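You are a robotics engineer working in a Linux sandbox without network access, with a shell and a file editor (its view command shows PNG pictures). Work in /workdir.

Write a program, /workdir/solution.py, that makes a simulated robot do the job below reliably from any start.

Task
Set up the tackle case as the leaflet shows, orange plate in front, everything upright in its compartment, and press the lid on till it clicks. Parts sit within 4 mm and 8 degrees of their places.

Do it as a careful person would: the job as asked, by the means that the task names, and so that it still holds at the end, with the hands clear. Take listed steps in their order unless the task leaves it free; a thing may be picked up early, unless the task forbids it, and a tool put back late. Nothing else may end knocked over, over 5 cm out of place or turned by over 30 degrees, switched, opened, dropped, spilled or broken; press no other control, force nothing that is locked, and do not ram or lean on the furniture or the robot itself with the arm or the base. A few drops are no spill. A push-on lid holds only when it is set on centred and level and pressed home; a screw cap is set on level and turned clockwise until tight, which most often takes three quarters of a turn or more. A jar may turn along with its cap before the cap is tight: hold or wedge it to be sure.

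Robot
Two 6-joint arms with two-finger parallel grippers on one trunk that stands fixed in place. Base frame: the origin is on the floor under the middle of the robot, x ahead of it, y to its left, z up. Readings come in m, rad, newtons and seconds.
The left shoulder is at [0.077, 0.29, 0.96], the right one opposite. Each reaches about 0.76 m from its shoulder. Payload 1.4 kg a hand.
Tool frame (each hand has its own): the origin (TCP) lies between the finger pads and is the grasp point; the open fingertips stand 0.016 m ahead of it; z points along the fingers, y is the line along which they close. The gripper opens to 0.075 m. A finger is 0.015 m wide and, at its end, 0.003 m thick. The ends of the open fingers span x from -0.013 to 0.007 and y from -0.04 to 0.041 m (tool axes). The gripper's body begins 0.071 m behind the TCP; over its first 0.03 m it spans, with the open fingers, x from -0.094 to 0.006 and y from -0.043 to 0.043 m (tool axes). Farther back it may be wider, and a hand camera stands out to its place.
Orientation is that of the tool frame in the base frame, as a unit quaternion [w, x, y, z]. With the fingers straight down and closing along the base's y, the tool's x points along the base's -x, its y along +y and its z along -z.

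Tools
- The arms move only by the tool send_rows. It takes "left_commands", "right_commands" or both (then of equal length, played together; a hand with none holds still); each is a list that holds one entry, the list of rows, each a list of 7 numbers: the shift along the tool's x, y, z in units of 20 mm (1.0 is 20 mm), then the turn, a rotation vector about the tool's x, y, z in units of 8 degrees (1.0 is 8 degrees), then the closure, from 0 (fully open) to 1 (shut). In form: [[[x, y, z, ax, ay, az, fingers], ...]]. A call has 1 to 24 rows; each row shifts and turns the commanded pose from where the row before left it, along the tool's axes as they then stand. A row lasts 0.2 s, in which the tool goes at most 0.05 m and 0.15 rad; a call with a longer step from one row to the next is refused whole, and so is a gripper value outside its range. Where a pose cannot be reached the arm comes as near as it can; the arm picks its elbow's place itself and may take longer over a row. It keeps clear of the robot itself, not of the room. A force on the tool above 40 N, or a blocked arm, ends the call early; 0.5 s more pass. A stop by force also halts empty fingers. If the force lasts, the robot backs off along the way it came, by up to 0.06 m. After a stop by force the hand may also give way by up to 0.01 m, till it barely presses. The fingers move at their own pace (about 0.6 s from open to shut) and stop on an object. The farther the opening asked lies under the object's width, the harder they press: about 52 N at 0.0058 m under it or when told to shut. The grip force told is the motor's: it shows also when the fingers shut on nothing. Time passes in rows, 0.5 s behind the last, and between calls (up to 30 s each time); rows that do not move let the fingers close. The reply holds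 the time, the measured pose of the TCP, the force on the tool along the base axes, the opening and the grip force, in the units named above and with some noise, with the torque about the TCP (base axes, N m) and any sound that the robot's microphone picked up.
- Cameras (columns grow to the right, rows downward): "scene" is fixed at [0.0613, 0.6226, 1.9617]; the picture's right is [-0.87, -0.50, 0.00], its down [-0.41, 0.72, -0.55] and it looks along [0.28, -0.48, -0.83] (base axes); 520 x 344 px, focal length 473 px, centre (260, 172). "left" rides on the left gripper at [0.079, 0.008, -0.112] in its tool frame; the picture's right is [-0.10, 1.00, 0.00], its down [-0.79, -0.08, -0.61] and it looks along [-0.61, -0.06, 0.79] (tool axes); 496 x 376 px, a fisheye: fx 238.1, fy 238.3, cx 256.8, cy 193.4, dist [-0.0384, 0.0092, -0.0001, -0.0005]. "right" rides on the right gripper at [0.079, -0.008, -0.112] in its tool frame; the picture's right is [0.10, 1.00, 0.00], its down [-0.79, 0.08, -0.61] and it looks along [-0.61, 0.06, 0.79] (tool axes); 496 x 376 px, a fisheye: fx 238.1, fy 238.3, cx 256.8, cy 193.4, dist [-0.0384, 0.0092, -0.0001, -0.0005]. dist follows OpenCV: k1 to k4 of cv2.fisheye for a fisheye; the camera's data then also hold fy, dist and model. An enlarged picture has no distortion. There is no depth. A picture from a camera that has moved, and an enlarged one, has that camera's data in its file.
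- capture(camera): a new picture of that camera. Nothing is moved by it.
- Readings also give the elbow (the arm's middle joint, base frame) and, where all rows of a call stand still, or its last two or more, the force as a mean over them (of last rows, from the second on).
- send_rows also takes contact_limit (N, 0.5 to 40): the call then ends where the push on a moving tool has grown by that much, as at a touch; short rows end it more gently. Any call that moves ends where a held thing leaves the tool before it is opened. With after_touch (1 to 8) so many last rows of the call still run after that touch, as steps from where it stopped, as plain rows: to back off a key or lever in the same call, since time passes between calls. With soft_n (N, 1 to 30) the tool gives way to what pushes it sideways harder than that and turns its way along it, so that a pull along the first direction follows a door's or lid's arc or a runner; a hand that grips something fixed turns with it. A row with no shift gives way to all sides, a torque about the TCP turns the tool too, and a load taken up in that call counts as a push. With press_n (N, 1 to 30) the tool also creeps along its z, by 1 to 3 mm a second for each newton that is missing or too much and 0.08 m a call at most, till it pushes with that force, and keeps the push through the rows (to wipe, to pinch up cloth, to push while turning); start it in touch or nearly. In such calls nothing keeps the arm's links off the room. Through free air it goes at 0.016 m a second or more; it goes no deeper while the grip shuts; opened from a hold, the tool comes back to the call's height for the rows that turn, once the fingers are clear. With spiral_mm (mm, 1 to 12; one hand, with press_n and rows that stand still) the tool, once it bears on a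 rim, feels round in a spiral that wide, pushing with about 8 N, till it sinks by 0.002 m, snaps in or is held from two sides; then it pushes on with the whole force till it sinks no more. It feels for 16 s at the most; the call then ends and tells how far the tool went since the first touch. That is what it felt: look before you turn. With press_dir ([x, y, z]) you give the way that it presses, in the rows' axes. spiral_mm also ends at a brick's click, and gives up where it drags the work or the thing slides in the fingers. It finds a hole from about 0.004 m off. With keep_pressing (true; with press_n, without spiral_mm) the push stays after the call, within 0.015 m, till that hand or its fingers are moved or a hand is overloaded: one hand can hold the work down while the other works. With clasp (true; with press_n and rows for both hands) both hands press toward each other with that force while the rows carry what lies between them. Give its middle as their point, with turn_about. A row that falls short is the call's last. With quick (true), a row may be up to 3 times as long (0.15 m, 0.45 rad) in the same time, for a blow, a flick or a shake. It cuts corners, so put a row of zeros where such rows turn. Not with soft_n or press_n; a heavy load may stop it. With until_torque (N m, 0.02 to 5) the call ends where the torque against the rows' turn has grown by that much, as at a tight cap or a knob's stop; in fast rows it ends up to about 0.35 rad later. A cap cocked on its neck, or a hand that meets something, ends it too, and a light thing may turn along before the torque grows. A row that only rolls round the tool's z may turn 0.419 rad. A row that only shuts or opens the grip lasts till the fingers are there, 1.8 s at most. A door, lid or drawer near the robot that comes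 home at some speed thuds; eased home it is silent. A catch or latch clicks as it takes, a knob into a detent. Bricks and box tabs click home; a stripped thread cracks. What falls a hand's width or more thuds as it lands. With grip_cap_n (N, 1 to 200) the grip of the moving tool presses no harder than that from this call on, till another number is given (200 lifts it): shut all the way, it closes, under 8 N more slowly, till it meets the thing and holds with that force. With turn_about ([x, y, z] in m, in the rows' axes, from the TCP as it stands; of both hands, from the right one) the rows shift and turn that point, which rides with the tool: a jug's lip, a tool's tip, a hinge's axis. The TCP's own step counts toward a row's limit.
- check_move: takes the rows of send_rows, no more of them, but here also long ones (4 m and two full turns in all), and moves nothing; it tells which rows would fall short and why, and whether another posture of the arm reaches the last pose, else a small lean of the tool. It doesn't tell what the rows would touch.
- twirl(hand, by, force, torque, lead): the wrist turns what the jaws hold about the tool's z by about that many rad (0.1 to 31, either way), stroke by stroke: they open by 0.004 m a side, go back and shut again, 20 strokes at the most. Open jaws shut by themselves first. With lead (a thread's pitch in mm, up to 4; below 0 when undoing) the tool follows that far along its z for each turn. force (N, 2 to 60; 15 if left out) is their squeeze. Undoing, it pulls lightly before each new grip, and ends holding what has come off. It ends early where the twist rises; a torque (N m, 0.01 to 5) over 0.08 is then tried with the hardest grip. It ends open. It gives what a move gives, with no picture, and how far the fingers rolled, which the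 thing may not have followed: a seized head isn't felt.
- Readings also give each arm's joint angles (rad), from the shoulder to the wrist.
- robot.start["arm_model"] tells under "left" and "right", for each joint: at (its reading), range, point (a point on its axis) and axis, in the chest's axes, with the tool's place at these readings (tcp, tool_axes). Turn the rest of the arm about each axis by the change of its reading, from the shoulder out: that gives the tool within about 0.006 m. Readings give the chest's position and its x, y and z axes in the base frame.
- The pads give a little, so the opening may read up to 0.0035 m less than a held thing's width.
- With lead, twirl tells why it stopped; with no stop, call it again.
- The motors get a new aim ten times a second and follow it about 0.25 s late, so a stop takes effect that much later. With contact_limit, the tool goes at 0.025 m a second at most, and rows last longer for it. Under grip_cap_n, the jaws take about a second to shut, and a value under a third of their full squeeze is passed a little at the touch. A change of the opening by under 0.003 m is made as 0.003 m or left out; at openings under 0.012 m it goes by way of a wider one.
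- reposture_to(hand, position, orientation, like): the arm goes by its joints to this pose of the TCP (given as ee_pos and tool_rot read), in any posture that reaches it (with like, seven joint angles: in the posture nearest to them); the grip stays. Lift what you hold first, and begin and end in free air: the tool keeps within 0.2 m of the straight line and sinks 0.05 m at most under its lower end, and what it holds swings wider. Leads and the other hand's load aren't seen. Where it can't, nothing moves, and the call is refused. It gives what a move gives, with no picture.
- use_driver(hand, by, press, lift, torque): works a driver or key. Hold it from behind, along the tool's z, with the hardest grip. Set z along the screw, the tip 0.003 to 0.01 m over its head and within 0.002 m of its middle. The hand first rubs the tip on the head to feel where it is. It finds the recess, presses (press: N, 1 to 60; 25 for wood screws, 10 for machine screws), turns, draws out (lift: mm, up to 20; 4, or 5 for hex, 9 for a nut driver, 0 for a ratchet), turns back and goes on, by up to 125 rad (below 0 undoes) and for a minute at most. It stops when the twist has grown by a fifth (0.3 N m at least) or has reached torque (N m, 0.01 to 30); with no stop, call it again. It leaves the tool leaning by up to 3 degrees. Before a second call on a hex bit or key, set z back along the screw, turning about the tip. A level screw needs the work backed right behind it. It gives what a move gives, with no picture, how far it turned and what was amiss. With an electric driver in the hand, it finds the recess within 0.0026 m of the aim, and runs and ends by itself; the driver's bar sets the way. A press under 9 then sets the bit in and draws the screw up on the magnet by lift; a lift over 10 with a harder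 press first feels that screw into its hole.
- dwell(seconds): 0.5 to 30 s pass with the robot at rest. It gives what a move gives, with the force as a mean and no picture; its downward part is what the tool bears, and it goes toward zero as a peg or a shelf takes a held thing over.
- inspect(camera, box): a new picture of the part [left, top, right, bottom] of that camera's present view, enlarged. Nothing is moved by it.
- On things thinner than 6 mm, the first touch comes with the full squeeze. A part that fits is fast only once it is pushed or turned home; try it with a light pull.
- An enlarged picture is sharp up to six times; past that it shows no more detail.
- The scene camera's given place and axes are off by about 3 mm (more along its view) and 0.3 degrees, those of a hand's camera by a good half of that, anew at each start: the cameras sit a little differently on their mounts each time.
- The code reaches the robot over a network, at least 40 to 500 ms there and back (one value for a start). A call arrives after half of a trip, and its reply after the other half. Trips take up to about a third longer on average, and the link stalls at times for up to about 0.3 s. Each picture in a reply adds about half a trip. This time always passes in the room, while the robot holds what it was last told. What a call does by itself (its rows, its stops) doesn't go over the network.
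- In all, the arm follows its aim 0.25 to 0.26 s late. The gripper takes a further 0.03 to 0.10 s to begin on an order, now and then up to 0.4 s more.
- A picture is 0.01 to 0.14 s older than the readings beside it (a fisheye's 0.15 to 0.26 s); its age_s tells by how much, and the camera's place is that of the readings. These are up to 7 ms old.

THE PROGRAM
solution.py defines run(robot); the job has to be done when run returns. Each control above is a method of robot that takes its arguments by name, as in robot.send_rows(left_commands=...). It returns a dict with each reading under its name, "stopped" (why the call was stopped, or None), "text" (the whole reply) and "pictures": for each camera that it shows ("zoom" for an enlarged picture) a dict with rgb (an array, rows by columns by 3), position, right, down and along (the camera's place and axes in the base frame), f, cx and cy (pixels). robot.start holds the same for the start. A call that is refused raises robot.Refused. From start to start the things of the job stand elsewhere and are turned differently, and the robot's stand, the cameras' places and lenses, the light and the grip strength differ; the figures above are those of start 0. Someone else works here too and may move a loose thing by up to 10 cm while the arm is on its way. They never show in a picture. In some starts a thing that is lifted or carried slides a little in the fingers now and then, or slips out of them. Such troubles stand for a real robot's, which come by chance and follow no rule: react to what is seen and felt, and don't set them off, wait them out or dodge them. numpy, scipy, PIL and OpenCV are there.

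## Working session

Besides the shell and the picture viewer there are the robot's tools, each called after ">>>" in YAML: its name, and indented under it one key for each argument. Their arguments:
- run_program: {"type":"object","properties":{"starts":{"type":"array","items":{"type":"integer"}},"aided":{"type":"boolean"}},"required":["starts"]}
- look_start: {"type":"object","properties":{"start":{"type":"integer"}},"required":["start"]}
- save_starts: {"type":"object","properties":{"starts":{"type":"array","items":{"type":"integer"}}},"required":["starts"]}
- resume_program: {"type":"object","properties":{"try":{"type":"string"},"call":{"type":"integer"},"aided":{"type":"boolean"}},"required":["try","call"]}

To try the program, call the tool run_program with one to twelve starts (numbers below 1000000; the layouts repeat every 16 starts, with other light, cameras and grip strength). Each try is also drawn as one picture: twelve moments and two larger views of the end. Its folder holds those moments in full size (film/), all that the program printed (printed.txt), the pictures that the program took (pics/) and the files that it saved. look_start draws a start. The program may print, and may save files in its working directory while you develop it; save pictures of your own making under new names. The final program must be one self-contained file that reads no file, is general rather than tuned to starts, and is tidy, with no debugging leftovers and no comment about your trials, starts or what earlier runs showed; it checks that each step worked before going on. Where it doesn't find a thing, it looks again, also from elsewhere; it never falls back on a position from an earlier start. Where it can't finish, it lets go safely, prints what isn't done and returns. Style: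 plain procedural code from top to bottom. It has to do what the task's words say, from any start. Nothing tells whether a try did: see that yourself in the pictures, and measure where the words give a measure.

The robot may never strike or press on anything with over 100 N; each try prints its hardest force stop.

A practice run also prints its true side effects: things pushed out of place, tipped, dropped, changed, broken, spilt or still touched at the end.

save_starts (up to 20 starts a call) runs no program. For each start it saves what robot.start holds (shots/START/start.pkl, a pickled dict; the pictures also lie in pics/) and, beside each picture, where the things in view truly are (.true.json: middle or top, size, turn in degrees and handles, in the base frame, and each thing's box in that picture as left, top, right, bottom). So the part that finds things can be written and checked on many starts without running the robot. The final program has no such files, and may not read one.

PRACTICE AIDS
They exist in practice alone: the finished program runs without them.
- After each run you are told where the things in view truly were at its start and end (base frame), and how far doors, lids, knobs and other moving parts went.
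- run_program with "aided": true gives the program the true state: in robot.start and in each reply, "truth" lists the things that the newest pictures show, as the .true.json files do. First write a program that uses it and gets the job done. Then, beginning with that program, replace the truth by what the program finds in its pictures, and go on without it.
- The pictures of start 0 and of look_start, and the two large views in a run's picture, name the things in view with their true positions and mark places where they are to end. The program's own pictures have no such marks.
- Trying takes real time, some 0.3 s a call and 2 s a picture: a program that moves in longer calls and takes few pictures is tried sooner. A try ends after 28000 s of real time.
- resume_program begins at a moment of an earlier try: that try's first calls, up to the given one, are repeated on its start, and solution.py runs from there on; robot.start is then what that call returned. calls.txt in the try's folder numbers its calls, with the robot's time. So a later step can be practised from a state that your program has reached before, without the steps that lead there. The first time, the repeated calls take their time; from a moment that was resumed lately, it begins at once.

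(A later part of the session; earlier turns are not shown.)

```bash
cd /workdir; cat dev/mk.sh; cat dev/final.py; cat dev/hooks.py; cat dev/sum.sh
```

```text
#!/bin/sh
cd /workdir; cat src/[a-z]_*.py dev/hooks.py "$@" > solution.py; python3 -c "import ast;ast.parse(open('solution.py').read())"
# builds the tidy solution.py
import glob,re,ast,sys
text='\n\n\n'.join(open(f).read().strip('\n') for f in sorted(glob.glob('/workdir/src/[a-z]_*.py')))+'\n'
text=''.join(l for l in text.splitlines(True) if not re.match(r'\s*(note|checkpoint)\(',l))
text=re.sub(r'\n{4,}','\n\n\n',text); text=re.sub(r'(# -{20,} [^\n]*)\n\n\n',r'\1\n\n',text)
tree=ast.parse(text)
open(sys.argv[1] if len(sys.argv)>1 else '/workdir/solution.py','w').write(text)
for i,l in enumerate(text.split('\n'),1):
    if len(l)>120: print('long',i,len(l),l.strip()[:70])
names=[n.id for n in ast.walk(tree) if isinstance(n,ast.Name) and isinstance(n.ctx,ast.Load)]
for n in tree.body:
    if isinstance(n,(ast.FunctionDef,ast.ClassDef)) and n.name not in names and n.name!='run': print('unused',n.name)
    if isinstance(n,ast.Assign):
        for t in ast.walk(n):
            if isinstance(t,ast.Name) and isinstance(t.ctx,ast.Store) and t.id not in names: print('unused',t.id)
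    if isinstance(n,ast.FunctionDef):
        used={x.id for x in ast.walk(n) if isinstance(x,ast.Name) and isinstance(x.ctx,ast.Load)}
        for x in ast.walk(n):
            if isinstance(x,ast.Name) and isinstance(x.ctx,ast.Store) and x.id not in used and x.id!='_': print('unused local',n.name,x.id)
        for a in n.args.args:
            if a.arg not in used: print('unused arg',n.name,a.arg)


# ================= dev hooks
import pickle, time, traceback
np.set_printoptions(precision=3,suppress=True,linewidth=220)
class Tap:
    def __init__(s,robot): s.r=robot; s.start=robot.start; s.Refused=robot.Refused; s.log=[]; s.w=None; s.truth=robot.start.get('truth'); s.npic=0
    def __getattr__(s,name):
        def f(**k):
            t0=time.time(); r=getattr(s.r,name)(**k); r2=dict(r); r2['wall']=(t0,time.time())
            if r.get('pictures'):
                s.npic+=1; r2['pictures']={c:{**p,'rgb':cv2.imencode('.png',p['rgb'])[1]} for c,p in r['pictures'].items()}
            if 'truth' in r: s.truth=r['truth']
            if r.get('stopped'): note('STOP',r['stopped'])
            for l in r.get('text','').split('\n'):
                if any(x in l for x in('sound','click','thud','hear')): note('TEXT',l)
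            w=s.w
            if w is not None and r.get('pictures'): r2['world']=pickle.dumps(dict(things=[(t.sort.name,t.pose) for t in w.things],filled=[p.filled for p in w.places],held=[a.held and (a.held.sort.name,a.held.pose) for a in w.arms]))
            s.log.append((name,k,r2,None if w is None else dict(state=w.state.copy(),**({'spread':w.spread.copy()} if r.get('pictures') else {}),arms=[{k:getattr(a,k) for k in('q','aim','way','width','cast','closure')} for a in w.arms]))); return r
        return f
    def save(s): pickle.dump((s.start,s.log),open('log.pkl','wb'))
def at(p,yaw=0,lean=0,tip=0): return pose(p,attitude(yaw*DEG,lean*DEG,tip*DEG))
_begin=begin
def begin(robot):
    w=_begin(robot); robot.w=w; return w
_run=globals().get('run')
def run(robot):
    t=TAP[0]=Tap(robot)
    try: (globals().get('exp') or _run)(t)
    except Exception: print(traceback.format_exc()[-1500:])
    finally: t.save(); open('notes.txt','w').write('\n'.join(NOTES))
def tru(robot,name): return [t for t in robot.truth if name in t['name']]
def rel(w,arm,T):
    "thing pose in case frame, mm/deg"
    o=offset(inv(case_pose(w))@T); return np.r_[o[:3]*1000,o[3:]/DEG].round(1)
def quick_cal(w,arms):
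    w.state[CASE_STATE]=[.55,-.05,0]
    for a in w.arms: get_in_step(w,a); glide(w,a,at([.30,.42*a.side,.24],10*a.side,12))
    for a in arms:
        s=a.side; glide(w,a,at([.46,.08*s,.25],-25*s,17)); balance(w,a); vs=[snap(w,a)]; ok=[spot_case(w,vs[0])]
        for yaw,lean,h,dx,dy in((-50*s,22,.17,-.06,.05),(15*s,25,.16,-.08,0),(-20*s,40,.2,0,.04)):
            P=w.state[CASE_STATE]; glide(w,a,at([min(P[0]+dx,.48 if lean<30 else .56),np.clip(P[1]*s+dy,0,1)*s,h],yaw,lean)); vs.append(snap(w,a)); ok.append(track_case(w,vs[-1]))
        seat_camera(w,a,vs); print('cal',ok,w.state[CASE_STATE])
        if a is not arms[-1]: glide(w,a,at([.30,.42*s,.24],10*s,12))
def last(robot): return robot.log[-1][2]
NOTES=[]; TAP=[None]
def note(*a):
    NOTES.append(f"{len(TAP[0].log) if TAP[0] else 0} "+' '.join(np.array2string(x,precision=3 if np.abs(x).max()<1.0 else 1,suppress_small=True) if isinstance(x,np.ndarray) else f'{x:.4g}' if isinstance(x,float) else str(x) for x in a))

import io
ALL={s.name:s for s in [*KINDS.values(),*FALLEN,CROSSWISE_DIVIDER,*WAISTS.values()]}
ALL.update({k.split(',')[0].replace('85','90').replace('84','90').replace('116','105'):v for k,v in list(ALL.items())})
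class _P(pickle.Pickler):
    def persistent_id(s,o):
        if isinstance(o,Tap): return 'robot'
        if isinstance(o,SimpleNamespace) and ALL.get(getattr(o,'name',None)) is o: return o.name
def checkpoint(w):
    n=len(TAP[0].log)+TAP[0].__dict__.get('base',0); _P(open(f'ck{n}.pkl','wb')).dump(w); note('CK',n)
def restore(robot,path):
    u=type('U',(pickle.Unpickler,),{'persistent_load':lambda s,k: robot if k=='robot' else ALL[k]})
    w=robot.w=u(open(path,'rb')).load(); robot.base=int(path.split('ck')[-1][:-4]); robot.start0=True; return w

def true_case(truth):
    c=[t for t in truth if 'case' in t['name']]
    if not c: return None
    T=flat(*c[0]['centre'][:2],(c[0]['yaw']+90)*DEG)@pose([.0015,0,0]); P=np.array([p.pose[:2,3] for p in leaflet()[:6]])
    D=np.array([t['centre'][:2] for t in truth if t['name']=='divider' and t['centre'][2]<.764]).reshape(-1,2)
    if len(D)>2:
        L=apply(inv(T),np.c_[D,0*D[:,0]])[:,:2]; k=norm(L[:,None]-P,axis=2).argmin(1); P=P[k]
        A=np.zeros((len(D),2,3)); A[:,0,0]=A[:,1,1]=1; A[:,0,2]=-P[:,1]; A[:,1,2]=P[:,0]; A=A.reshape(-1,3)
        x=np.linalg.solve(A.T@A+np.diag([1,1,.005]),A.T@(L-P).ravel()); T=T@flat(*x)
    return T
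def true_miss(target,truth=None):
    truth=truth or TAP[0].truth; C=truth and true_case(truth)
    if C is None: return None
    G=C@target.pose; t=min((t for t in truth if target.sort.name.split()[-1] in t['name']),key=lambda t:norm(t['centre'][:2]-G[:2,3]),default=None)
    if t is None: return None
    o=offset(inv(G)@flat(*t['centre'][:2],t['yaw']*DEG)); return np.r_[o[:2]*1000,o[5]/DEG*(target.sort.symmetry>0),t['tilt']].round(1)
#!/bin/sh
for d in /workdir/runs/$1_*; do echo "$(basename $d): snap $(grep -c 'heard: snap' $d/notes.txt) lidtries $(grep -c 'pack lid' $d/notes.txt) slips $(grep -c SLIP $d/notes.txt) aside $(grep -c ' aside ' $d/notes.txt) pull $(grep -c ' pull ' $d/notes.txt) packs $(grep -c ' pack ' $d/notes.txt) stops $(grep -c STOP $d/notes.txt) moved $(grep -c MOVED $d/notes.txt) heard: $(grep -o 'heard: .*' $d/notes.txt | sort | uniq -c | tr '\n' ' ')"; done
```

```bash
cd /workdir; python3 dev/final.py /tmp/final_check.py; dev/mk.sh; cat src/a_base.py
```

```text
long 165 123 """Joint angles for tool poses T. Where the elbow would be bent less t
"""Sets up the tackle case as the leaflet shows and presses its lid on.

Lengths are in metres. The world frame is the robot's base frame, raised so that the table top is z = 0.
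The case frame has x towards the back row (the orange plate is at -x) and y to the left.
"""
from itertools import islice, product
from types import SimpleNamespace

import cv2
import numpy as np
from scipy import ndimage
from scipy.spatial.transform import Rotation

DEG = np.pi / 180
inv = np.linalg.inv
norm = np.linalg.norm


class Unfinished(Exception):
    """A step could not be done."""


class Slipped(Exception):
    """What a hand held has left its fingers; the argument is its arm."""


# ---------------------------------------------------------------- poses

def about(axis, angle):
    """Rotation matrices about a coordinate axis."""
    angle = np.asarray(angle, float)
    R = np.zeros(angle.shape + (3, 3))
    i, j = (axis + 1) % 3, (axis + 2) % 3
    R[..., axis, axis] = 1
    R[..., i, i] = R[..., j, j] = np.cos(angle)
    R[..., j, i], R[..., i, j] = np.sin(angle), -np.sin(angle)
    return R


def pose(point, R=np.eye(3)):
    point = np.asarray(point, float)
    T = np.zeros(np.broadcast_shapes(point.shape[:-1], R.shape[:-2]) + (4, 4))
    T[..., :3, :3], T[..., :3, 3], T[..., 3, 3] = R, point, 1
    return T


def flat(x, y, yaw=0.0, z=0.0):
    """Pose of something that stands level."""
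    return pose(np.stack(np.broadcast_arrays(x, y, z), -1), about(2, yaw))


def nudge(step):
    """Pose from a shift and a rotation vector."""
    step = np.array(step, float)
    return pose(step[..., :3], Rotation.from_rotvec(step[..., 3:]).as_matrix())


def offset(T):
    """Shift and rotation vector of a pose."""
    return np.concatenate([T[..., :3, 3], Rotation.from_matrix(T[..., :3, :3]).as_rotvec()], -1)


def gap(A, B):
    """Shift and turn from B to A, in world axes."""
    turn = Rotation.from_matrix(A[..., :3, :3] @ B[:3, :3].T).as_rotvec()
    return np.concatenate([A[..., :3, 3] - B[:3, 3], turn], -1)


def apart(A, B, shift, turn):
    """Whether two poses differ by more than that shift or turn."""
    return np.any(np.abs(gap(A, B)) > np.repeat([shift, turn], 3), -1)


def apply(T, points):
    return points @ np.swapaxes(T[..., :3, :3], -1, -2) + T[..., None, :3, 3]


def raised(T, height):
    return pose([0, 0, height]) @ T


def heading(T):
    return np.arctan2(T[..., 1, 0], T[..., 0, 0])


def wrap(angle, period=2 * np.pi):
    return (angle + period / 2) % period - period / 2


def attitude(yaw, lean, tip=0.0):
    """Tool axes: the fingers point down, lean towards yaw and close across it."""
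    return about(2, yaw) @ about(0, tip) @ about(1, np.pi - np.asarray(lean))


def grid(*axes):
    return np.stack(np.meshgrid(*axes, indexing="ij"), -1).reshape(-1, len(axes))


# ---------------------------------------------------------------- arms

JOINTS = [0, 1, 3, 4, 5, 6]
JOINT_ZERO = np.array([0, 0, 0, 0, np.pi / 2, 0])
JOINT_LOW = np.array([-1.6, -1.0, 0.42, -1.41, -1.35, -1.93])
JOINT_HIGH = np.array([1.6, 1.9, 2.8, 1.41, 1.35, 1.93])
FRICTION_LAG = np.array([0.0042, 0.014, 0.0075, 0.006, 0.0065, 0.006])
BIAS_LIMIT = np.array([0.009, 0.025, 0.025, 0.017, 0.009, 0.009])
FULL_OPENING = 0.075
TABLE_GUESS = 0.74
BACKLASH = np.array([0.0027, 0.0002, 0.0009, 0.001, 0.0003, 0.0011])
TYPICAL_SAG = np.array([0.025, 0.019, 0.031])

# Why an arm is not where it is read: joint offsets, sag, the stand of its base, the seat of its camera, and
# a rest that wanders with the posture. One Kalman filter holds these for both arms, and the case's x, y, yaw.
OFFSETS, SAG, STAND, MOUNT, WANDER = slice(0, 6), slice(6, 9), slice(9, 15), slice(15, 21), slice(21, 27)
ERROR_SPREAD = 0.001 * np.array([9, 11, 9, 45, 22, 40, 8, 8, 8, 14, 3, 1, 3, 9, 0.1,
                                 1.1, 1.1, 2.8, 2.2, 2.2, 2.2, 0.6, 0.6, 0.6, 1.2, 1.2, 1.2])
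CASE_STATE = slice(54, 57)


def read_pose(reply, hand):
    turn = Rotation.from_quat(np.roll(reply[hand + "_tool_rot"], -1))
    return pose(reply[hand + "_ee_pos"], turn.as_matrix())


def camera_pose(picture):
    axes = np.stack([picture["right"], picture["down"], picture["along"]], 1)
    return pose(picture["position"], Rotation.from_matrix(axes).as_matrix())


def make_arm(start, hand):
    """Link lengths and camera mount of one arm, from the robot's own description."""
    model = start["arm_model"][hand]
    side = 1 if hand == "left" else -1
    sign = np.array([-side, 1, 1, 1, -side, -side])
    point = np.array(model["point"])[JOINTS]
    at = (np.array(model["at"])[JOINTS] - JOINT_ZERO) * sign
    axis = np.array(model["axis"][5])
    wrist = point[4] + axis * ((point[5] - point[4]) @ axis)
    bones = np.diff([point[1], point[2], point[3], wrist], axis=0)
    links = norm(bones, axis=1)
    mount = inv(read_pose(start, hand)) @ camera_pose(start["pictures"][hand])
    return SimpleNamespace(
        hand=hand, side=side, sign=sign, links=links, mount=mount,
        base=np.r_[point[0, :2], point[1, 2]] + start["chest position"], jut=norm(point[1, :2] - point[0, :2]),
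        crook=at[2] - np.arccos(bones[0] @ bones[1] / links[0] / links[1]),
        tcp=np.array(model["tool_axes"]) @ (model["tcp"] - wrist), lens=start["pictures"][hand],
        errors=np.arange(27) + 27 * (side < 0), q=at, aim=at, bias=np.zeros(6),
        link=at, way=np.zeros(6), closure=0.0, width=FULL_OPENING, in_step=False, held=None, cast=0, post=None)


def link_angles(arm, q):
    return np.cumsum(q[..., 1:4], -1) - [0, arm.crook, 0]


def forward(arm, q):
    """Tool pose at joint angles q."""
    angles = link_angles(arm, q)
    out, up = arm.jut + np.sin(angles) @ arm.links, np.cos(angles) @ arm.links
    R = about(2, q[..., 0]) @ about(1, angles[..., 2]) @ about(0, q[..., 4]) @ about(2, q[..., 5])
    wrist = arm.base + np.stack([out * np.cos(q[..., 0]), out * np.sin(q[..., 0]), up], -1)
    return pose(wrist + R @ arm.tcp, R)


def inverse(arm, T, least_elbow=0.0):
    """Joint angles for tool poses T. Where the elbow would be bent less than that, the tool falls short, at its height."""
    wrist = T[..., :3, 3] - T[..., :3, :3] @ arm.tcp - arm.base
    azimuth = np.arctan2(wrist[..., 1], wrist[..., 0])
    M = about(2, -azimuth) @ T[..., :3, :3]
    pitch = np.arctan2(M[..., 0, 2], M[..., 2, 2]) % (2 * np.pi)
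    upper, fore, last = arm.links
    out = np.hypot(wrist[..., 0], wrist[..., 1]) - arm.jut - last * np.sin(pitch)
    up = wrist[..., 2] - last * np.cos(pitch)
    span = upper ** 2 + fore ** 2 + 2 * upper * fore * np.cos(np.maximum(least_elbow - arm.crook, 0))
    out = np.minimum(out, np.sqrt(np.maximum(span - up ** 2, 0)))
    bend = np.arccos(np.clip((out ** 2 + up ** 2 - upper ** 2 - fore ** 2) / (2 * upper * fore), -1, 1))
    shoulder = np.arctan2(out, up) - np.arctan2(fore * np.sin(bend), upper + fore * np.cos(bend))
    elbow = bend + arm.crook
    return np.stack([azimuth, shoulder, elbow, pitch - shoulder - elbow,
                     -np.arcsin(np.clip(M[..., 1, 2], -1, 1)), np.arctan2(M[..., 1, 0], M[..., 1, 1])], -1)


def joint_error(arm, q, way, errors):
    """True minus read joint angles, after moving that way."""
    levers = np.sin(link_angles(arm, q)) * (arm.links + [0, 0, 0.056]) @ np.tri(3)
    return errors[..., OFFSETS] + ((TYPICAL_SAG + errors[..., SAG]) * levers) @ np.eye(6)[1:4] - BACKLASH * way


def stand(arm, errors):
    return pose(arm.base) @ nudge(errors[..., STAND]) @ pose(-arm.base)


def tool_pose(w, arm, state=None):
    """Where the tool truly is."""
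    errors = (w.state if state is None else state)[..., arm.errors]
    q = arm.q + joint_error(arm, arm.q, arm.way, errors)
    return stand(arm, errors) @ forward(arm, q) @ nudge(errors[..., WANDER])


def eye_pose(w, arm, state=None):
    """Where the hand's camera truly is."""
    errors = (w.state if state is None else state)[..., arm.errors]
    return tool_pose(w, arm, state) @ arm.mount @ nudge(errors[..., MOUNT])


def joints_for(w, arm, T, way=0):
    """Joint readings at which the tool truly is at T."""
    errors = w.state[arm.errors]
    q = inverse(arm, inv(stand(arm, errors)) @ T @ inv(nudge(errors[WANDER])))
    return q - joint_error(arm, q - errors[OFFSETS], way, errors)


def case_pose(w, state=None):
    return flat(*np.moveaxis((w.state if state is None else state)[..., CASE_STATE], -1, 0))


def loosen_case(w, shift, turn):
    """Admits that the case may have moved by about that much."""
    w.spread[CASE_STATE, CASE_STATE] += np.diag([shift, shift, turn]) ** 2


def correct(w, misses, noise):
    """Kalman update that brings misses(state) towards zero; misses takes a stack of states."""
    state = w.state
    for _ in range(3):
        miss, H = slopes(misses, state)
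        gain = w.spread @ H.T @ inv(H @ w.spread @ H.T + noise)
        state = w.state - gain @ (miss + H @ (w.state - state))
    keep = np.eye(len(state)) - gain @ H
    w.state, w.spread = state, keep @ w.spread @ keep.T + gain @ noise @ gain.T


def slopes(function, x):
    values = function(np.vstack([x, x + 1e-6 * np.eye(len(x))]))
    return values[0], (values[1:] - values[0]).T / 1e-6


def note_posture(w, arm, q, tool):
    """Takes joint readings, refined by the finer reading of the tool's pose."""
    miss, J = slopes(lambda q: gap(forward(arm, q), tool) * np.repeat([1, 0.25], 3), q)
    q = q - np.linalg.solve(J.T @ J + 0.0003 * np.eye(6), J.T @ miss)
    keep, wander = np.exp(-norm(q - arm.q) / 1.5), arm.errors[WANDER]
    w.state[wander] *= keep
    w.spread[wander] *= keep
    w.spread[:, wander] *= keep
    w.spread[wander, wander] += (1 - keep ** 2) * ERROR_SPREAD[WANDER] ** 2
    arm.q, arm.link = q, np.clip(arm.link, q - BACKLASH, q + BACKLASH)
    arm.way = (q - arm.link) / BACKLASH


def take_readings(w, reply):
    for arm in w.arms:
        q = (np.array(reply[arm.hand + "_joint angles"])[JOINTS] - JOINT_ZERO) * arm.sign
        note_posture(w, arm, q, read_pose(reply, arm.hand))
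        arm.width = reply[arm.hand + "_gripper_width"]


def begin(robot):
    """All that is known of the world, w. It is upset once anything has fallen. It grows restless, and varies its
    choices, as a step is repeated. The table reaches from edge to back."""
    arms = [make_arm(robot.start, hand) for hand in ("left", "right")]
    w = SimpleNamespace(
        robot=robot, arms=arms, places=leaflet(), things=[], rack=[], tried=[], heard="",
        upset=False, restless=0, random=np.random.default_rng(0), edge=0.24, back=None, middle=None, stand=None,
        state=np.zeros(57), spread=np.diag(np.r_[ERROR_SPREAD, ERROR_SPREAD, 0.1, 0.1, 1]) ** 2)
    heights = [arm.errors[STAND][2] for arm in arms]
    w.state[heights] = -TABLE_GUESS
    w.spread[np.ix_(heights, heights)] += 0.003 ** 2
    take_readings(w, robot.start)
    return w


# ---------------------------------------------------------------- motion

def send(w, arm, aims, rest=1, **options):
    """Commands the arm through joint aims, then rests some rows. Tells whether it ran to the end."""
    rows, T = [], forward(arm, arm.aim)
    for aim in np.clip(aims, JOINT_LOW, JOINT_HIGH):
        step = gap(forward(arm, aim), T)
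        stride = np.clip(0.25 * (min(aim[2], arm.aim[2]) - arm.crook), 0.04, 0.125)
        count = int(max(norm(step[:3]) / 0.042, norm(step[3:]) / 0.125, abs(aim[2] - arm.aim[2]) / stride)) + 1
        for U in forward(arm, np.linspace(arm.aim, aim, count + 1)[1:]):
            rows.append([*(offset(inv(T) @ U) / np.repeat([0.02, 8 * DEG], 3)), arm.closure])
            T = U
        arm.aim = aim
    rows += [[0] * 6 + [arm.closure]] * rest
    for part in np.array_split(np.array(rows, float), (len(rows) + 23) // 24):
        reply = w.robot.send_rows(**{arm.hand + "_commands": [part.tolist()]}, **options)
        take_readings(w, reply)
        w.heard += reply.get("heard") or ""
        stopped = reply["stopped"] or "out of reach" in reply["text"] or arm.q[2] < arm.crook
        if stopped:
            for each in w.arms:
                each.aim, each.in_step = each.q, False
        if arm.held and arm.width < arm.held.sort.thinnest:
            raise Slipped(arm)
        if stopped:
            return False
    return True


def drive(w, arm, path, free, **options):
    """Runs the joints through a path, aiming past their friction. A move in free air teaches the aims' bias."""
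    aims, last, way = [], arm.q, np.zeros(6)
    for q in path:
        moves = np.abs(q - last) > 0.0005
        reverses = moves & (way * (q - last) < 0)
        arm.link = np.where(reverses, np.clip(arm.link, last - BACKLASH, last + BACKLASH), arm.link)
        way, last = np.where(moves, np.sign(q - last), way), np.where(moves, q, last)
        aims.append(q + arm.bias + way * FRICTION_LAG)
    done = send(w, arm, aims, **options)
    if done and free:
        short = np.abs(way) * np.clip(path[-1] - arm.q, -0.02, 0.02)
        arm.bias = np.clip(arm.bias + 0.22 * short, -BIAS_LIMIT, BIAS_LIMIT)
    return done


def glide(w, arm, *targets, pace=0.03, free=True, **options):
    """Moves the tool in straight lines through true poses. A load that is level at both ends stays level."""
    path, start = [], arm.q
    for T in targets:
        goal = joints_for(w, arm, T, arm.way)
        goal = np.clip(joints_for(w, arm, T, np.where(np.abs(goal - start) > 0.001, np.sign(goal - start), arm.way)),
                       JOINT_LOW, JOINT_HIGH)
        A, B = forward(arm, start), forward(arm, goal)
        length = max(norm(B[:3, 3] - A[:3, 3]), 0.3 * np.abs(goal - start).max())
        share = np.sin(np.linspace(0, np.pi / 2, int(1.4 * length / pace) + 3)[1:])[:, None]
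        joints = start + share * (goal - start)
        poses = forward(arm, joints)
        poses[:, :3, 3] = A[:3, 3] + share * (B - A)[:3, 3]
        if arm.held:
            first, up = (A @ arm.held.pose)[:3, 2], (poses @ arm.held.pose)[:, :3, 2]
            levelling = Rotation.from_rotvec(np.cross(up, first + share * (up[-1] - first)))
            poses[:, :3, :3] = levelling.as_matrix() @ poses[:, :3, :3]
        path += list(inverse(arm, poses, np.minimum(joints[:, 2], 1.0)))
        start = goal
    return drive(w, arm, path, free, **options)


def inch(w, arm, T, slack=0.0004, pace=0.006, free=True, **options):
    """A short move to a true pose. A joint that would gain less than slack stays at rest, held by its friction."""
    need = joints_for(w, arm, T, arm.way) - arm.q
    J = slopes(lambda q: gap(forward(arm, q), forward(arm, arm.q)) * np.repeat([1, 0.06], 3), arm.q)[1]
    chosen = grid(*[[0, 1]] * 6)
    steps = np.linalg.pinv(J * chosen[:, None]) @ J @ need * chosen
    step = steps[np.argmin((((steps - need) @ J.T) ** 2).sum(1) + slack ** 2 * chosen.sum(1))]
    play = BACKLASH * (np.sign(step) - arm.way) * (step != 0)
    share = np.linspace(0, 1, int(norm(J[:3] @ step) / pace) + 2)[1:, None]
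    return drive(w, arm, arm.q + play + share * step, free, **options)


def get_in_step(w, arm):
    """Rows are relative, so after a stop the command is pinned to a known pose again. Needs free air.
    An elbow that has snapped through comes back when the arm rises with its wrist bent to the stop."""
    for _ in range(4):
        if arm.q[2] < arm.crook:
            send(w, arm, [np.r_[arm.q[0], 0.75, 0.9, JOINT_HIGH[3], arm.q[4:]]])
    if not arm.in_step:
        arm.aim = np.clip(arm.q, JOINT_LOW + 0.05, JOINT_HIGH - 0.05)
        T = forward(arm, arm.aim)
        like = np.insert(arm.aim * arm.sign + JOINT_ZERO, 2, 0)
        turn = np.roll(Rotation.from_matrix(T[:3, :3]).as_quat(), 1)
        take_readings(w, w.robot.reposture_to(hand=arm.hand, position=T[:3, 3].tolist(),
                                              orientation=turn.tolist(), like=like.tolist()))
        arm.in_step = True


def set_opening(w, arm, width):
    """Moves the fingers to that opening, with the joints left at rest, and waits until they are there."""
    arm.closure = float(np.clip(1 - width / FULL_OPENING, 0, 1))
    for _ in range(4):
        send(w, arm, [arm.q + arm.bias if arm.in_step else arm.aim])
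        if abs(arm.width - width) < 0.002:
            break


def squeeze(w, arm, force):
    """Shuts the fingers with that force and returns the opening."""
    arm.closure = 1.0
    send(w, arm, [arm.aim], rest=3, grip_cap_n=force)
    return arm.width
```

>>> run_program:
  starts: [154,155,156,157,158,159,160,161]

```text
start 154: the program ran to its end; ended at 1447 s after 925 calls; force stops 0; side effects: none; picture: runs/067_start154/film.png
truly, at the start (base frame, m): tackle case middle [0.573, -0.01, 0.761], turned -83.0 degrees; divider middle [0.38, -0.18, 0.766], turned -86.0 degrees; divider middle [0.382, -0.216, 0.766], turned -86.0 degrees; divider middle [0.384, -0.252, 0.766], turned -86.0 degrees; divider middle [0.387, -0.288, 0.766], turned -86.0 degrees; divider middle [0.389, -0.324, 0.766], turned -86.0 degrees; divider middle [0.392, -0.36, 0.766], turned -86.0 degrees; gold jigging lure middle [0.454, 0.419, 0.748], turned -89.0 degrees; teal jigging lure middle [0.647, 0.286, 0.748], turned -85.0 degrees; green bait pot middle [0.391, 0.175, 0.752], turned 57.0 degrees; blue line spool middle [0.513, 0.348, 0.749], turned -23.0 degrees; blue line spool middle [0.412, -0.014, 0.749], turned 86.0 degrees; black bait pot middle [0.39, 0.078, 0.752], turned -172.0 degrees; red bobber middle [0.511, 0.189, 0.757], turned 62.0 degrees; yellow bobber middle [0.459, 0.245, 0.757], turned -88.0 degrees; pink depth weight middle [0.595, 0.26, 0.755], turned 11.0 degrees
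truly, at the end (base frame, m): tackle case middle [0.428, 0.055, 0.761], turned -91.0 degrees; divider middle [0.491, 0.054, 0.762], turned -91.0 degrees; divider middle [0.368, -0.013, 0.762], turned -91.0 degrees; divider middle [0.429, -0.013, 0.762], turned -91.0 degrees; divider middle [0.37, 0.124, 0.762], turned -91.0 degrees; divider middle [0.368, 0.055, 0.762], turned -91.0 degrees; divider middle [0.43, 0.123, 0.762], turned -91.0 degrees; gold jigging lure middle [0.489, 0.123, 0.752], turned -91.0 degrees; teal jigging lure middle [0.49, -0.016, 0.752], turned -90.0 degrees; green bait pot middle [0.43, 0.158, 0.756], turned 71.0 degrees; blue line spool middle [0.43, 0.087, 0.753], turned -39.0 degrees; blue line spool middle [0.429, 0.023, 0.753], turned 55.0 degrees; black bait pot middle [0.429, -0.049, 0.756], turned -144.0 degrees; red bobber middle [0.37, 0.159, 0.761], turned 60.0 degrees; yellow bobber middle [0.37, 0.09, 0.761], turned -89.0 degrees; pink depth weight middle [0.369, 0.021, 0.759], turned 11.0 degrees
Stopped: the right hand is stuck. Not in place: lid

start 155: the program ran to its end; ended at 1495 s after 782 calls; force stops 0; side effects: none; picture: runs/067_start155/film.png
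truly, at the start (base frame, m): tackle case middle [0.545, -0.062, 0.761], turned -88.0 degrees; divider middle [0.341, -0.348, 0.766], turned -77.0 degrees; divider middle [0.349, -0.383, 0.766], turned -77.0 degrees; divider middle [0.358, -0.418, 0.766], turned -77.0 degrees; divider middle [0.366, -0.453, 0.766], turned -77.0 degrees; divider middle [0.375, -0.488, 0.766], turned -77.0 degrees; divider middle [0.383, -0.523, 0.766], turned -77.0 degrees; gold jigging lure middle [0.336, -0.022, 0.748], turned -79.0 degrees; teal jigging lure middle [0.354, 0.104, 0.748], turned -1.0 degrees; green bait pot middle [0.486, -0.274, 0.752], turned 0.0 degrees; blue line spool middle [0.384, 0.232, 0.749], turned -10.0 degrees; blue line spool middle [0.316, -0.175, 0.749], turned 78.0 degrees; black bait pot middle [0.615, 0.146, 0.752], turned 119.0 degrees; red bobber middle [0.413, -0.25, 0.757], turned -20.0 degrees; yellow bobber middle [0.414, 0.353, 0.757], turned -155.0 degrees; pink depth weight middle [0.394, -0.139, 0.755], turned -16.0 degrees
truly, at the end (base frame, m): tackle case middle [0.429, 0.014, 0.761], turned -83.0 degrees; divider middle [0.378, -0.061, 0.762], turned -83.0 degrees; divider middle [0.491, 0.022, 0.762], turned -83.0 degrees; divider middle [0.422, 0.082, 0.762], turned -83.0 degrees; divider middle [0.37, 0.007, 0.762], turned -83.0 degrees; divider middle [0.362, 0.075, 0.762], turned -83.0 degrees; divider middle [0.439, -0.054, 0.762], turned -83.0 degrees; gold jigging lure middle [0.483, 0.089, 0.752], turned -83.0 degrees; teal jigging lure middle [0.5, -0.048, 0.752], turned -83.0 degrees; green bait pot middle [0.417, 0.117, 0.756], turned 7.0 degrees; blue line spool middle [0.434, -0.017, 0.753], turned 11.0 degrees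; blue line spool middle [0.427, 0.047, 0.753], turned 145.0 degrees; black bait pot middle [0.442, -0.088, 0.756], turned 141.0 degrees; red bobber middle [0.358, 0.111, 0.761], turned -13.0 degrees; yellow bobber middle [0.367, 0.042, 0.761], turned -163.0 degrees; pink depth weight middle [0.373, -0.027, 0.759], turned -24.0 degrees

start 156: the program ran to its end; ended at 1512 s after 976 calls; force stops 0; side effects: none; picture: runs/067_start156/film.png
truly, at the start (base frame, m): tackle case middle [0.538, -0.07, 0.761], turned -88.0 degrees; divider middle [0.349, -0.264, 0.766], turned -94.0 degrees; divider middle [0.346, -0.3, 0.766], turned -94.0 degrees; divider middle [0.344, -0.336, 0.766], turned -94.0 degrees; divider middle [0.342, -0.372, 0.766], turned -94.0 degrees; divider middle [0.339, -0.408, 0.766], turned -94.0 degrees; divider middle [0.337, -0.444, 0.766], turned -94.0 degrees; gold jigging lure middle [0.399, -0.125, 0.748], turned 70.0 degrees; teal jigging lure middle [0.34, -0.016, 0.748], turned -179.0 degrees; green bait pot middle [0.693, -0.106, 0.752], turned 177.0 degrees; blue line spool middle [0.432, 0.363, 0.749], turned 81.0 degrees; blue line spool middle [0.318, -0.08, 0.749], turned -119.0 degrees; black bait pot middle [0.595, 0.151, 0.752], turned 22.0 degrees; red bobber middle [0.392, 0.296, 0.757], turned 88.0 degrees; yellow bobber middle [0.438, 0.29, 0.757], turned 96.0 degrees; pink depth weight middle [0.437, 0.193, 0.755], turned -38.0 degrees
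truly, at the end (base frame, m): tackle case middle [0.432, -0.041, 0.761], turned -99.0 degrees; divider middle [0.423, -0.109, 0.762], turned -98.0 degrees; divider middle [0.363, -0.1, 0.762], turned -98.0 degrees; divider middle [0.384, 0.035, 0.762], turned -99.0 degrees; divider middle [0.374, -0.032, 0.762], turned -99.0 degrees; divider middle [0.444, 0.027, 0.762], turned -99.0 degrees; divider middle [0.494, -0.05, 0.762], turned -98.0 degrees; gold jigging lure middle [0.503, 0.016, 0.752], turned -99.0 degrees; teal jigging lure middle [0.483, -0.12, 0.752], turned -99.0 degrees; green bait pot middle [0.448, 0.061, 0.756], turned 154.0 degrees; blue line spool middle [0.439, -0.009, 0.753], turned 28.0 degrees; blue line spool middle [0.428, -0.073, 0.753], turned -83.0 degrees; black bait pot middle [0.417, -0.143, 0.756], turned 13.0 degrees; red bobber middle [0.389, 0.07, 0.761], turned 65.0 degrees; yellow bobber middle [0.379, 0.001, 0.761], turned 119.0 degrees; pink depth weight middle [0.368, -0.068, 0.759], turned -47.0 degrees

start 157: the program ran to its end; ended at 1590 s after 877 calls; force stops 0; side effects: none; picture: runs/067_start157/film.png
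truly, at the start (base frame, m): tackle case middle [0.596, -0.195, 0.761], turned 85.0 degrees; divider middle [0.42, -0.348, 0.766], turned -93.0 degrees; divider middle [0.418, -0.384, 0.766], turned -93.0 degrees; divider middle [0.415, -0.42, 0.766], turned -93.0 degrees; divider middle [0.413, -0.456, 0.766], turned -93.0 degrees; divider middle [0.411, -0.492, 0.766], turned -93.0 degrees; divider middle [0.409, -0.528, 0.766], turned -93.0 degrees; gold jigging lure middle [0.438, 0.152, 0.748], turned 131.0 degrees; teal jigging lure middle [0.404, 0.059, 0.748], turned -156.0 degrees; green bait pot middle [0.44, -0.162, 0.752], turned -62.0 degrees; blue line spool middle [0.624, 0.066, 0.749], turned -9.0 degrees; blue line spool middle [0.365, -0.67, 0.749], turned -163.0 degrees; black bait pot middle [0.521, 0.191, 0.752], turned -5.0 degrees; red bobber middle [0.42, -0.031, 0.757], turned 126.0 degrees; yellow bobber middle [0.71, 0.124, 0.757], turned -49.0 degrees; pink depth weight middle [0.59, 0.216, 0.755], turned -12.0 degrees
truly, at the end (base frame, m): tackle case middle [0.427, -0.015, 0.761], turned -89.0 degrees; divider middle [0.489, -0.014, 0.762], turned -89.0 degrees; divider middle [0.368, -0.084, 0.762], turned -89.0 degrees; divider middle [0.427, 0.054, 0.762], turned -89.0 degrees; divider middle [0.429, -0.083, 0.762], turned -89.0 degrees; divider middle [0.367, -0.016, 0.762], turned -89.0 degrees; divider middle [0.366, 0.053, 0.762], turned -89.0 degrees; gold jigging lure middle [0.487, 0.054, 0.752], turned -90.0 degrees; teal jigging lure middle [0.488, -0.083, 0.752], turned -89.0 degrees; green bait pot middle [0.427, 0.09, 0.756], turned -137.0 degrees; blue line spool middle [0.427, 0.018, 0.753], turned 38.0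 degrees; blue line spool middle [0.428, -0.047, 0.753], turned -117.0 degrees; black bait pot middle [0.428, -0.118, 0.756], turned 11.0 degrees; red bobber middle [0.366, 0.087, 0.761], turned 128.0 degrees; yellow bobber middle [0.368, 0.018, 0.761], turned -107.0 degrees; pink depth weight middle [0.368, -0.05, 0.759], turned -11.0 degrees

start 158: the program ran to its end; ended at 1860 s after 1023 calls; force stops 0; side effects: none; picture: runs/067_start158/film.png
truly, at the start (base frame, m): tackle case middle [0.533, -0.067, 0.761], turned -89.0 degrees; divider middle [0.38, -0.279, 0.766], turned -99.0 degrees; divider middle [0.375, -0.314, 0.766], turned -99.0 degrees; divider middle [0.369, -0.35, 0.766], turned -99.0 degrees; divider middle [0.364, -0.385, 0.766], turned -99.0 degrees; divider middle [0.358, -0.421, 0.766], turned -99.0 degrees; divider middle [0.353, -0.457, 0.766], turned -99.0 degrees; gold jigging lure middle [0.414, 0.162, 0.748], turned -153.0 degrees; teal jigging lure middle [0.51, 0.124, 0.748], turned -134.0 degrees; green bait pot middle [0.353, 0.091, 0.752], turned 10.0 degrees; blue line spool middle [0.613, 0.254, 0.749], turned 69.0 degrees; blue line spool middle [0.375, -0.165, 0.749], turned 82.0 degrees; black bait pot middle [0.711, 0.137, 0.752], turned 111.0 degrees; red bobber middle [0.36, -0.069, 0.757], turned 112.0 degrees; yellow bobber middle [0.47, 0.281, 0.757], turned -154.0 degrees; pink depth weight middle [0.507, 0.392, 0.755], turned -164.0 degrees
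truly, at the end (base frame, m): tackle case middle [0.436, 0.058, 0.761], turned -91.0 degrees; divider middle [0.375, -0.01, 0.762], turned -91.0 degrees; divider middle [0.377, 0.059, 0.762], turned -91.0 degrees; divider middle [0.379, 0.127, 0.762], turned -92.0 degrees; divider middle [0.436, -0.011, 0.762], turned -91.0 degrees; divider middle [0.44, 0.126, 0.762], turned -91.0 degrees; divider middle [0.498, 0.056, 0.762], turned -91.0 degrees; gold jigging lure middle [0.5, 0.127, 0.752], turned -92.0 degrees; teal jigging lure middle [0.497, -0.013, 0.752], turned -92.0 degrees; green bait pot middle [0.441, 0.16, 0.756], turned 99.0 degrees; blue line spool middle [0.439, 0.089, 0.753], turned 82.0 degrees; blue line spool middle [0.437, 0.026, 0.753], turned 66.0 degrees; black bait pot middle [0.434, -0.045, 0.756], turned 79.0 degrees; red bobber middle [0.381, 0.162, 0.761], turned 171.0 degrees; yellow bobber middle [0.378, 0.093, 0.761], turned 145.0 degrees; pink depth weight middle [0.375, 0.025, 0.759], turned -153.0 degrees

start 159: the program ran to its end; ended at 1362 s after 868 calls; force stops 0; side effects: none; picture: runs/067_start159/film.png
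truly, at the start (base frame, m): tackle case middle [0.558, -0.118, 0.761], turned -85.0 degrees; divider middle [0.367, -0.313, 0.766], turned -97.0 degrees; divider middle [0.362, -0.348, 0.766], turned -97.0 degrees; divider middle [0.358, -0.384, 0.766], turned -97.0 degrees; divider middle [0.353, -0.42, 0.766], turned -97.0 degrees; divider middle [0.348, -0.456, 0.766], turned -97.0 degrees; divider middle [0.344, -0.491, 0.766], turned -97.0 degrees; gold jigging lure middle [0.659, 0.107, 0.748], turned 151.0 degrees; teal jigging lure middle [0.63, 0.18, 0.748], turned 155.0 degrees; green bait pot middle [0.401, 0.015, 0.752], turned -95.0 degrees; blue line spool middle [0.425, 0.246, 0.749], turned -105.0 degrees; blue line spool middle [0.387, -0.175, 0.749], turned 11.0 degrees; black bait pot middle [0.567, 0.322, 0.752], turned 74.0 degrees; red bobber middle [0.342, -0.236, 0.757], turned 3.0 degrees; yellow bobber middle [0.328, 0.235, 0.757], turned 51.0 degrees; pink depth weight middle [0.527, 0.238, 0.755], turned 15.0 degrees
truly, at the end (base frame, m): tackle case middle [0.435, 0.015, 0.761], turned -90.0 degrees; divider middle [0.498, 0.016, 0.762], turned -90.0 degrees; divider middle [0.437, 0.084, 0.762], turned -90.0 degrees; divider middle [0.376, 0.015, 0.762], turned -90.0 degrees; divider middle [0.376, -0.053, 0.762], turned -90.0 degrees; divider middle [0.376, 0.084, 0.762], turned -90.0 degrees; divider middle [0.437, -0.053, 0.762], turned -90.0 degrees; gold jigging lure middle [0.496, 0.085, 0.752], turned -90.0 degrees; teal jigging lure middle [0.497, -0.054, 0.752], turned -91.0 degrees; green bait pot middle [0.436, 0.119, 0.756], turned -65.0 degrees; blue line spool middle [0.437, 0.047, 0.753], turned -105.0 degrees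; blue line spool middle [0.437, -0.016, 0.753], turned -4.0 degrees; black bait pot middle [0.435, -0.088, 0.756], turned 74.0 degrees; red bobber middle [0.376, 0.121, 0.761], turned 63.0 degrees; yellow bobber middle [0.376, 0.05, 0.761], turned -10.0 degrees; pink depth weight middle [0.375, -0.018, 0.759], turned 15.0 degrees

start 160: the program ran to its end; ended at 1375 s after 765 calls; force stops 0; side effects: none; picture: runs/067_start160/film.png
truly, at the start (base frame, m): tackle case middle [0.569, -0.122, 0.761], turned -84.0 degrees; divider middle [0.369, -0.329, 0.766], turned -89.0 degrees; divider middle [0.37, -0.365, 0.766], turned -89.0 degrees; divider middle [0.37, -0.401, 0.766], turned -89.0 degrees; divider middle [0.371, -0.437, 0.766], turned -89.0 degrees; divider middle [0.371, -0.473, 0.766], turned -89.0 degrees; divider middle [0.372, -0.509, 0.766], turned -89.0 degrees; gold jigging lure middle [0.381, 0.325, 0.748], turned 135.0 degrees; teal jigging lure middle [0.329, -0.002, 0.748], turned -88.0 degrees; green bait pot middle [0.472, 0.097, 0.752], turned 74.0 degrees; blue line spool middle [0.506, 0.224, 0.749], turned 178.0 degrees; blue line spool middle [0.414, -0.159, 0.749], turned -84.0 degrees; black bait pot middle [0.435, 0.166, 0.752], turned -60.0 degrees; red bobber middle [0.326, -0.161, 0.757], turned -110.0 degrees; yellow bobber middle [0.612, 0.193, 0.757], turned 51.0 degrees; pink depth weight middle [0.636, 0.101, 0.755], turned 165.0 degrees
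truly, at the end (base frame, m): tackle case middle [0.455, -0.017, 0.761], turned -90.0 degrees; divider middle [0.395, -0.085, 0.762], turned -90.0 degrees; divider middle [0.396, 0.051, 0.762], turned -90.0 degrees; divider middle [0.395, -0.017, 0.762], turned -90.0 degrees; divider middle [0.457, 0.051, 0.762], turned -90.0 degrees; divider middle [0.456, -0.086, 0.762], turned -90.0 degrees; divider middle [0.517, -0.018, 0.762], turned -90.0 degrees; gold jigging lure middle [0.516, 0.05, 0.752], turned -90.0 degrees; teal jigging lure middle [0.514, -0.088, 0.752], turned -91.0 degrees; green bait pot middle [0.457, 0.086, 0.756], turned 88.0 degrees; blue line spool middle [0.457, 0.015, 0.753], turned 177.0 degrees; blue line spool middle [0.457, -0.049, 0.753], turned -71.0 degrees; black bait pot middle [0.454, -0.121, 0.756], turned -135.0 degrees; red bobber middle [0.395, 0.085, 0.761], turned -110.0 degrees; yellow bobber middle [0.395, 0.017, 0.761], turned 66.0 degrees; pink depth weight middle [0.395, -0.052, 0.759], turned 89.0 degrees
Stopped: the right hand is stuck. Not in place: lid

start 161: the program ran to its end; ended at 1412 s after 847 calls; force stops 0; side effects: none; picture: runs/067_start161/film.png
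truly, at the start (base frame, m): tackle case middle [0.56, 0.048, 0.761], turned -99.0 degrees; divider middle [0.351, -0.227, 0.766], turned -81.0 degrees; divider middle [0.357, -0.262, 0.766], turned -81.0 degrees; divider middle [0.362, -0.298, 0.766], turned -81.0 degrees; divider middle [0.368, -0.333, 0.766], turned -81.0 degrees; divider middle [0.374, -0.369, 0.766], turned -81.0 degrees; divider middle [0.38, -0.404, 0.766], turned -81.0 degrees; gold jigging lure middle [0.557, 0.316, 0.748], turned -128.0 degrees; teal jigging lure middle [0.362, 0.104, 0.748], turned 16.0 degrees; green bait pot middle [0.365, -0.073, 0.752], turned 54.0 degrees; blue line spool middle [0.581, 0.428, 0.749], turned -115.0 degrees; blue line spool middle [0.343, 0.032, 0.749], turned -170.0 degrees; black bait pot middle [0.656, 0.272, 0.752], turned -35.0 degrees; red bobber middle [0.387, 0.167, 0.757], turned -113.0 degrees; yellow bobber middle [0.337, 0.284, 0.757], turned -26.0 degrees; pink depth weight middle [0.413, 0.027, 0.755], turned 9.0 degrees
truly, at the end (base frame, m): tackle case middle [0.455, 0.056, 0.761], turned -90.0 degrees; divider middle [0.395, 0.055, 0.762], turned -90.0 degrees; divider middle [0.456, -0.013, 0.762], turned -90.0 degrees; divider middle [0.395, -0.013, 0.762], turned -90.0 degrees; divider middle [0.395, 0.124, 0.762], turned -90.0 degrees; divider middle [0.455, 0.124, 0.762], turned -90.0 degrees; divider middle [0.517, 0.056, 0.762], turned -90.0 degrees; gold jigging lure middle [0.517, 0.126, 0.752], turned -90.0 degrees; teal jigging lure middle [0.518, -0.014, 0.752], turned -89.0 degrees; green bait pot middle [0.454, 0.159, 0.756], turned 85.0 degrees; blue line spool middle [0.456, 0.088, 0.753], turned -131.0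 degrees; blue line spool middle [0.457, 0.025, 0.753], turned -125.0 degrees; black bait pot middle [0.456, -0.048, 0.756], turned -34.0 degrees; red bobber middle [0.395, 0.159, 0.761], turned -81.0 degrees; yellow bobber middle [0.395, 0.09, 0.761], turned 65.0 degrees; pink depth weight middle [0.394, 0.023, 0.759], turned 40.0 degrees
```

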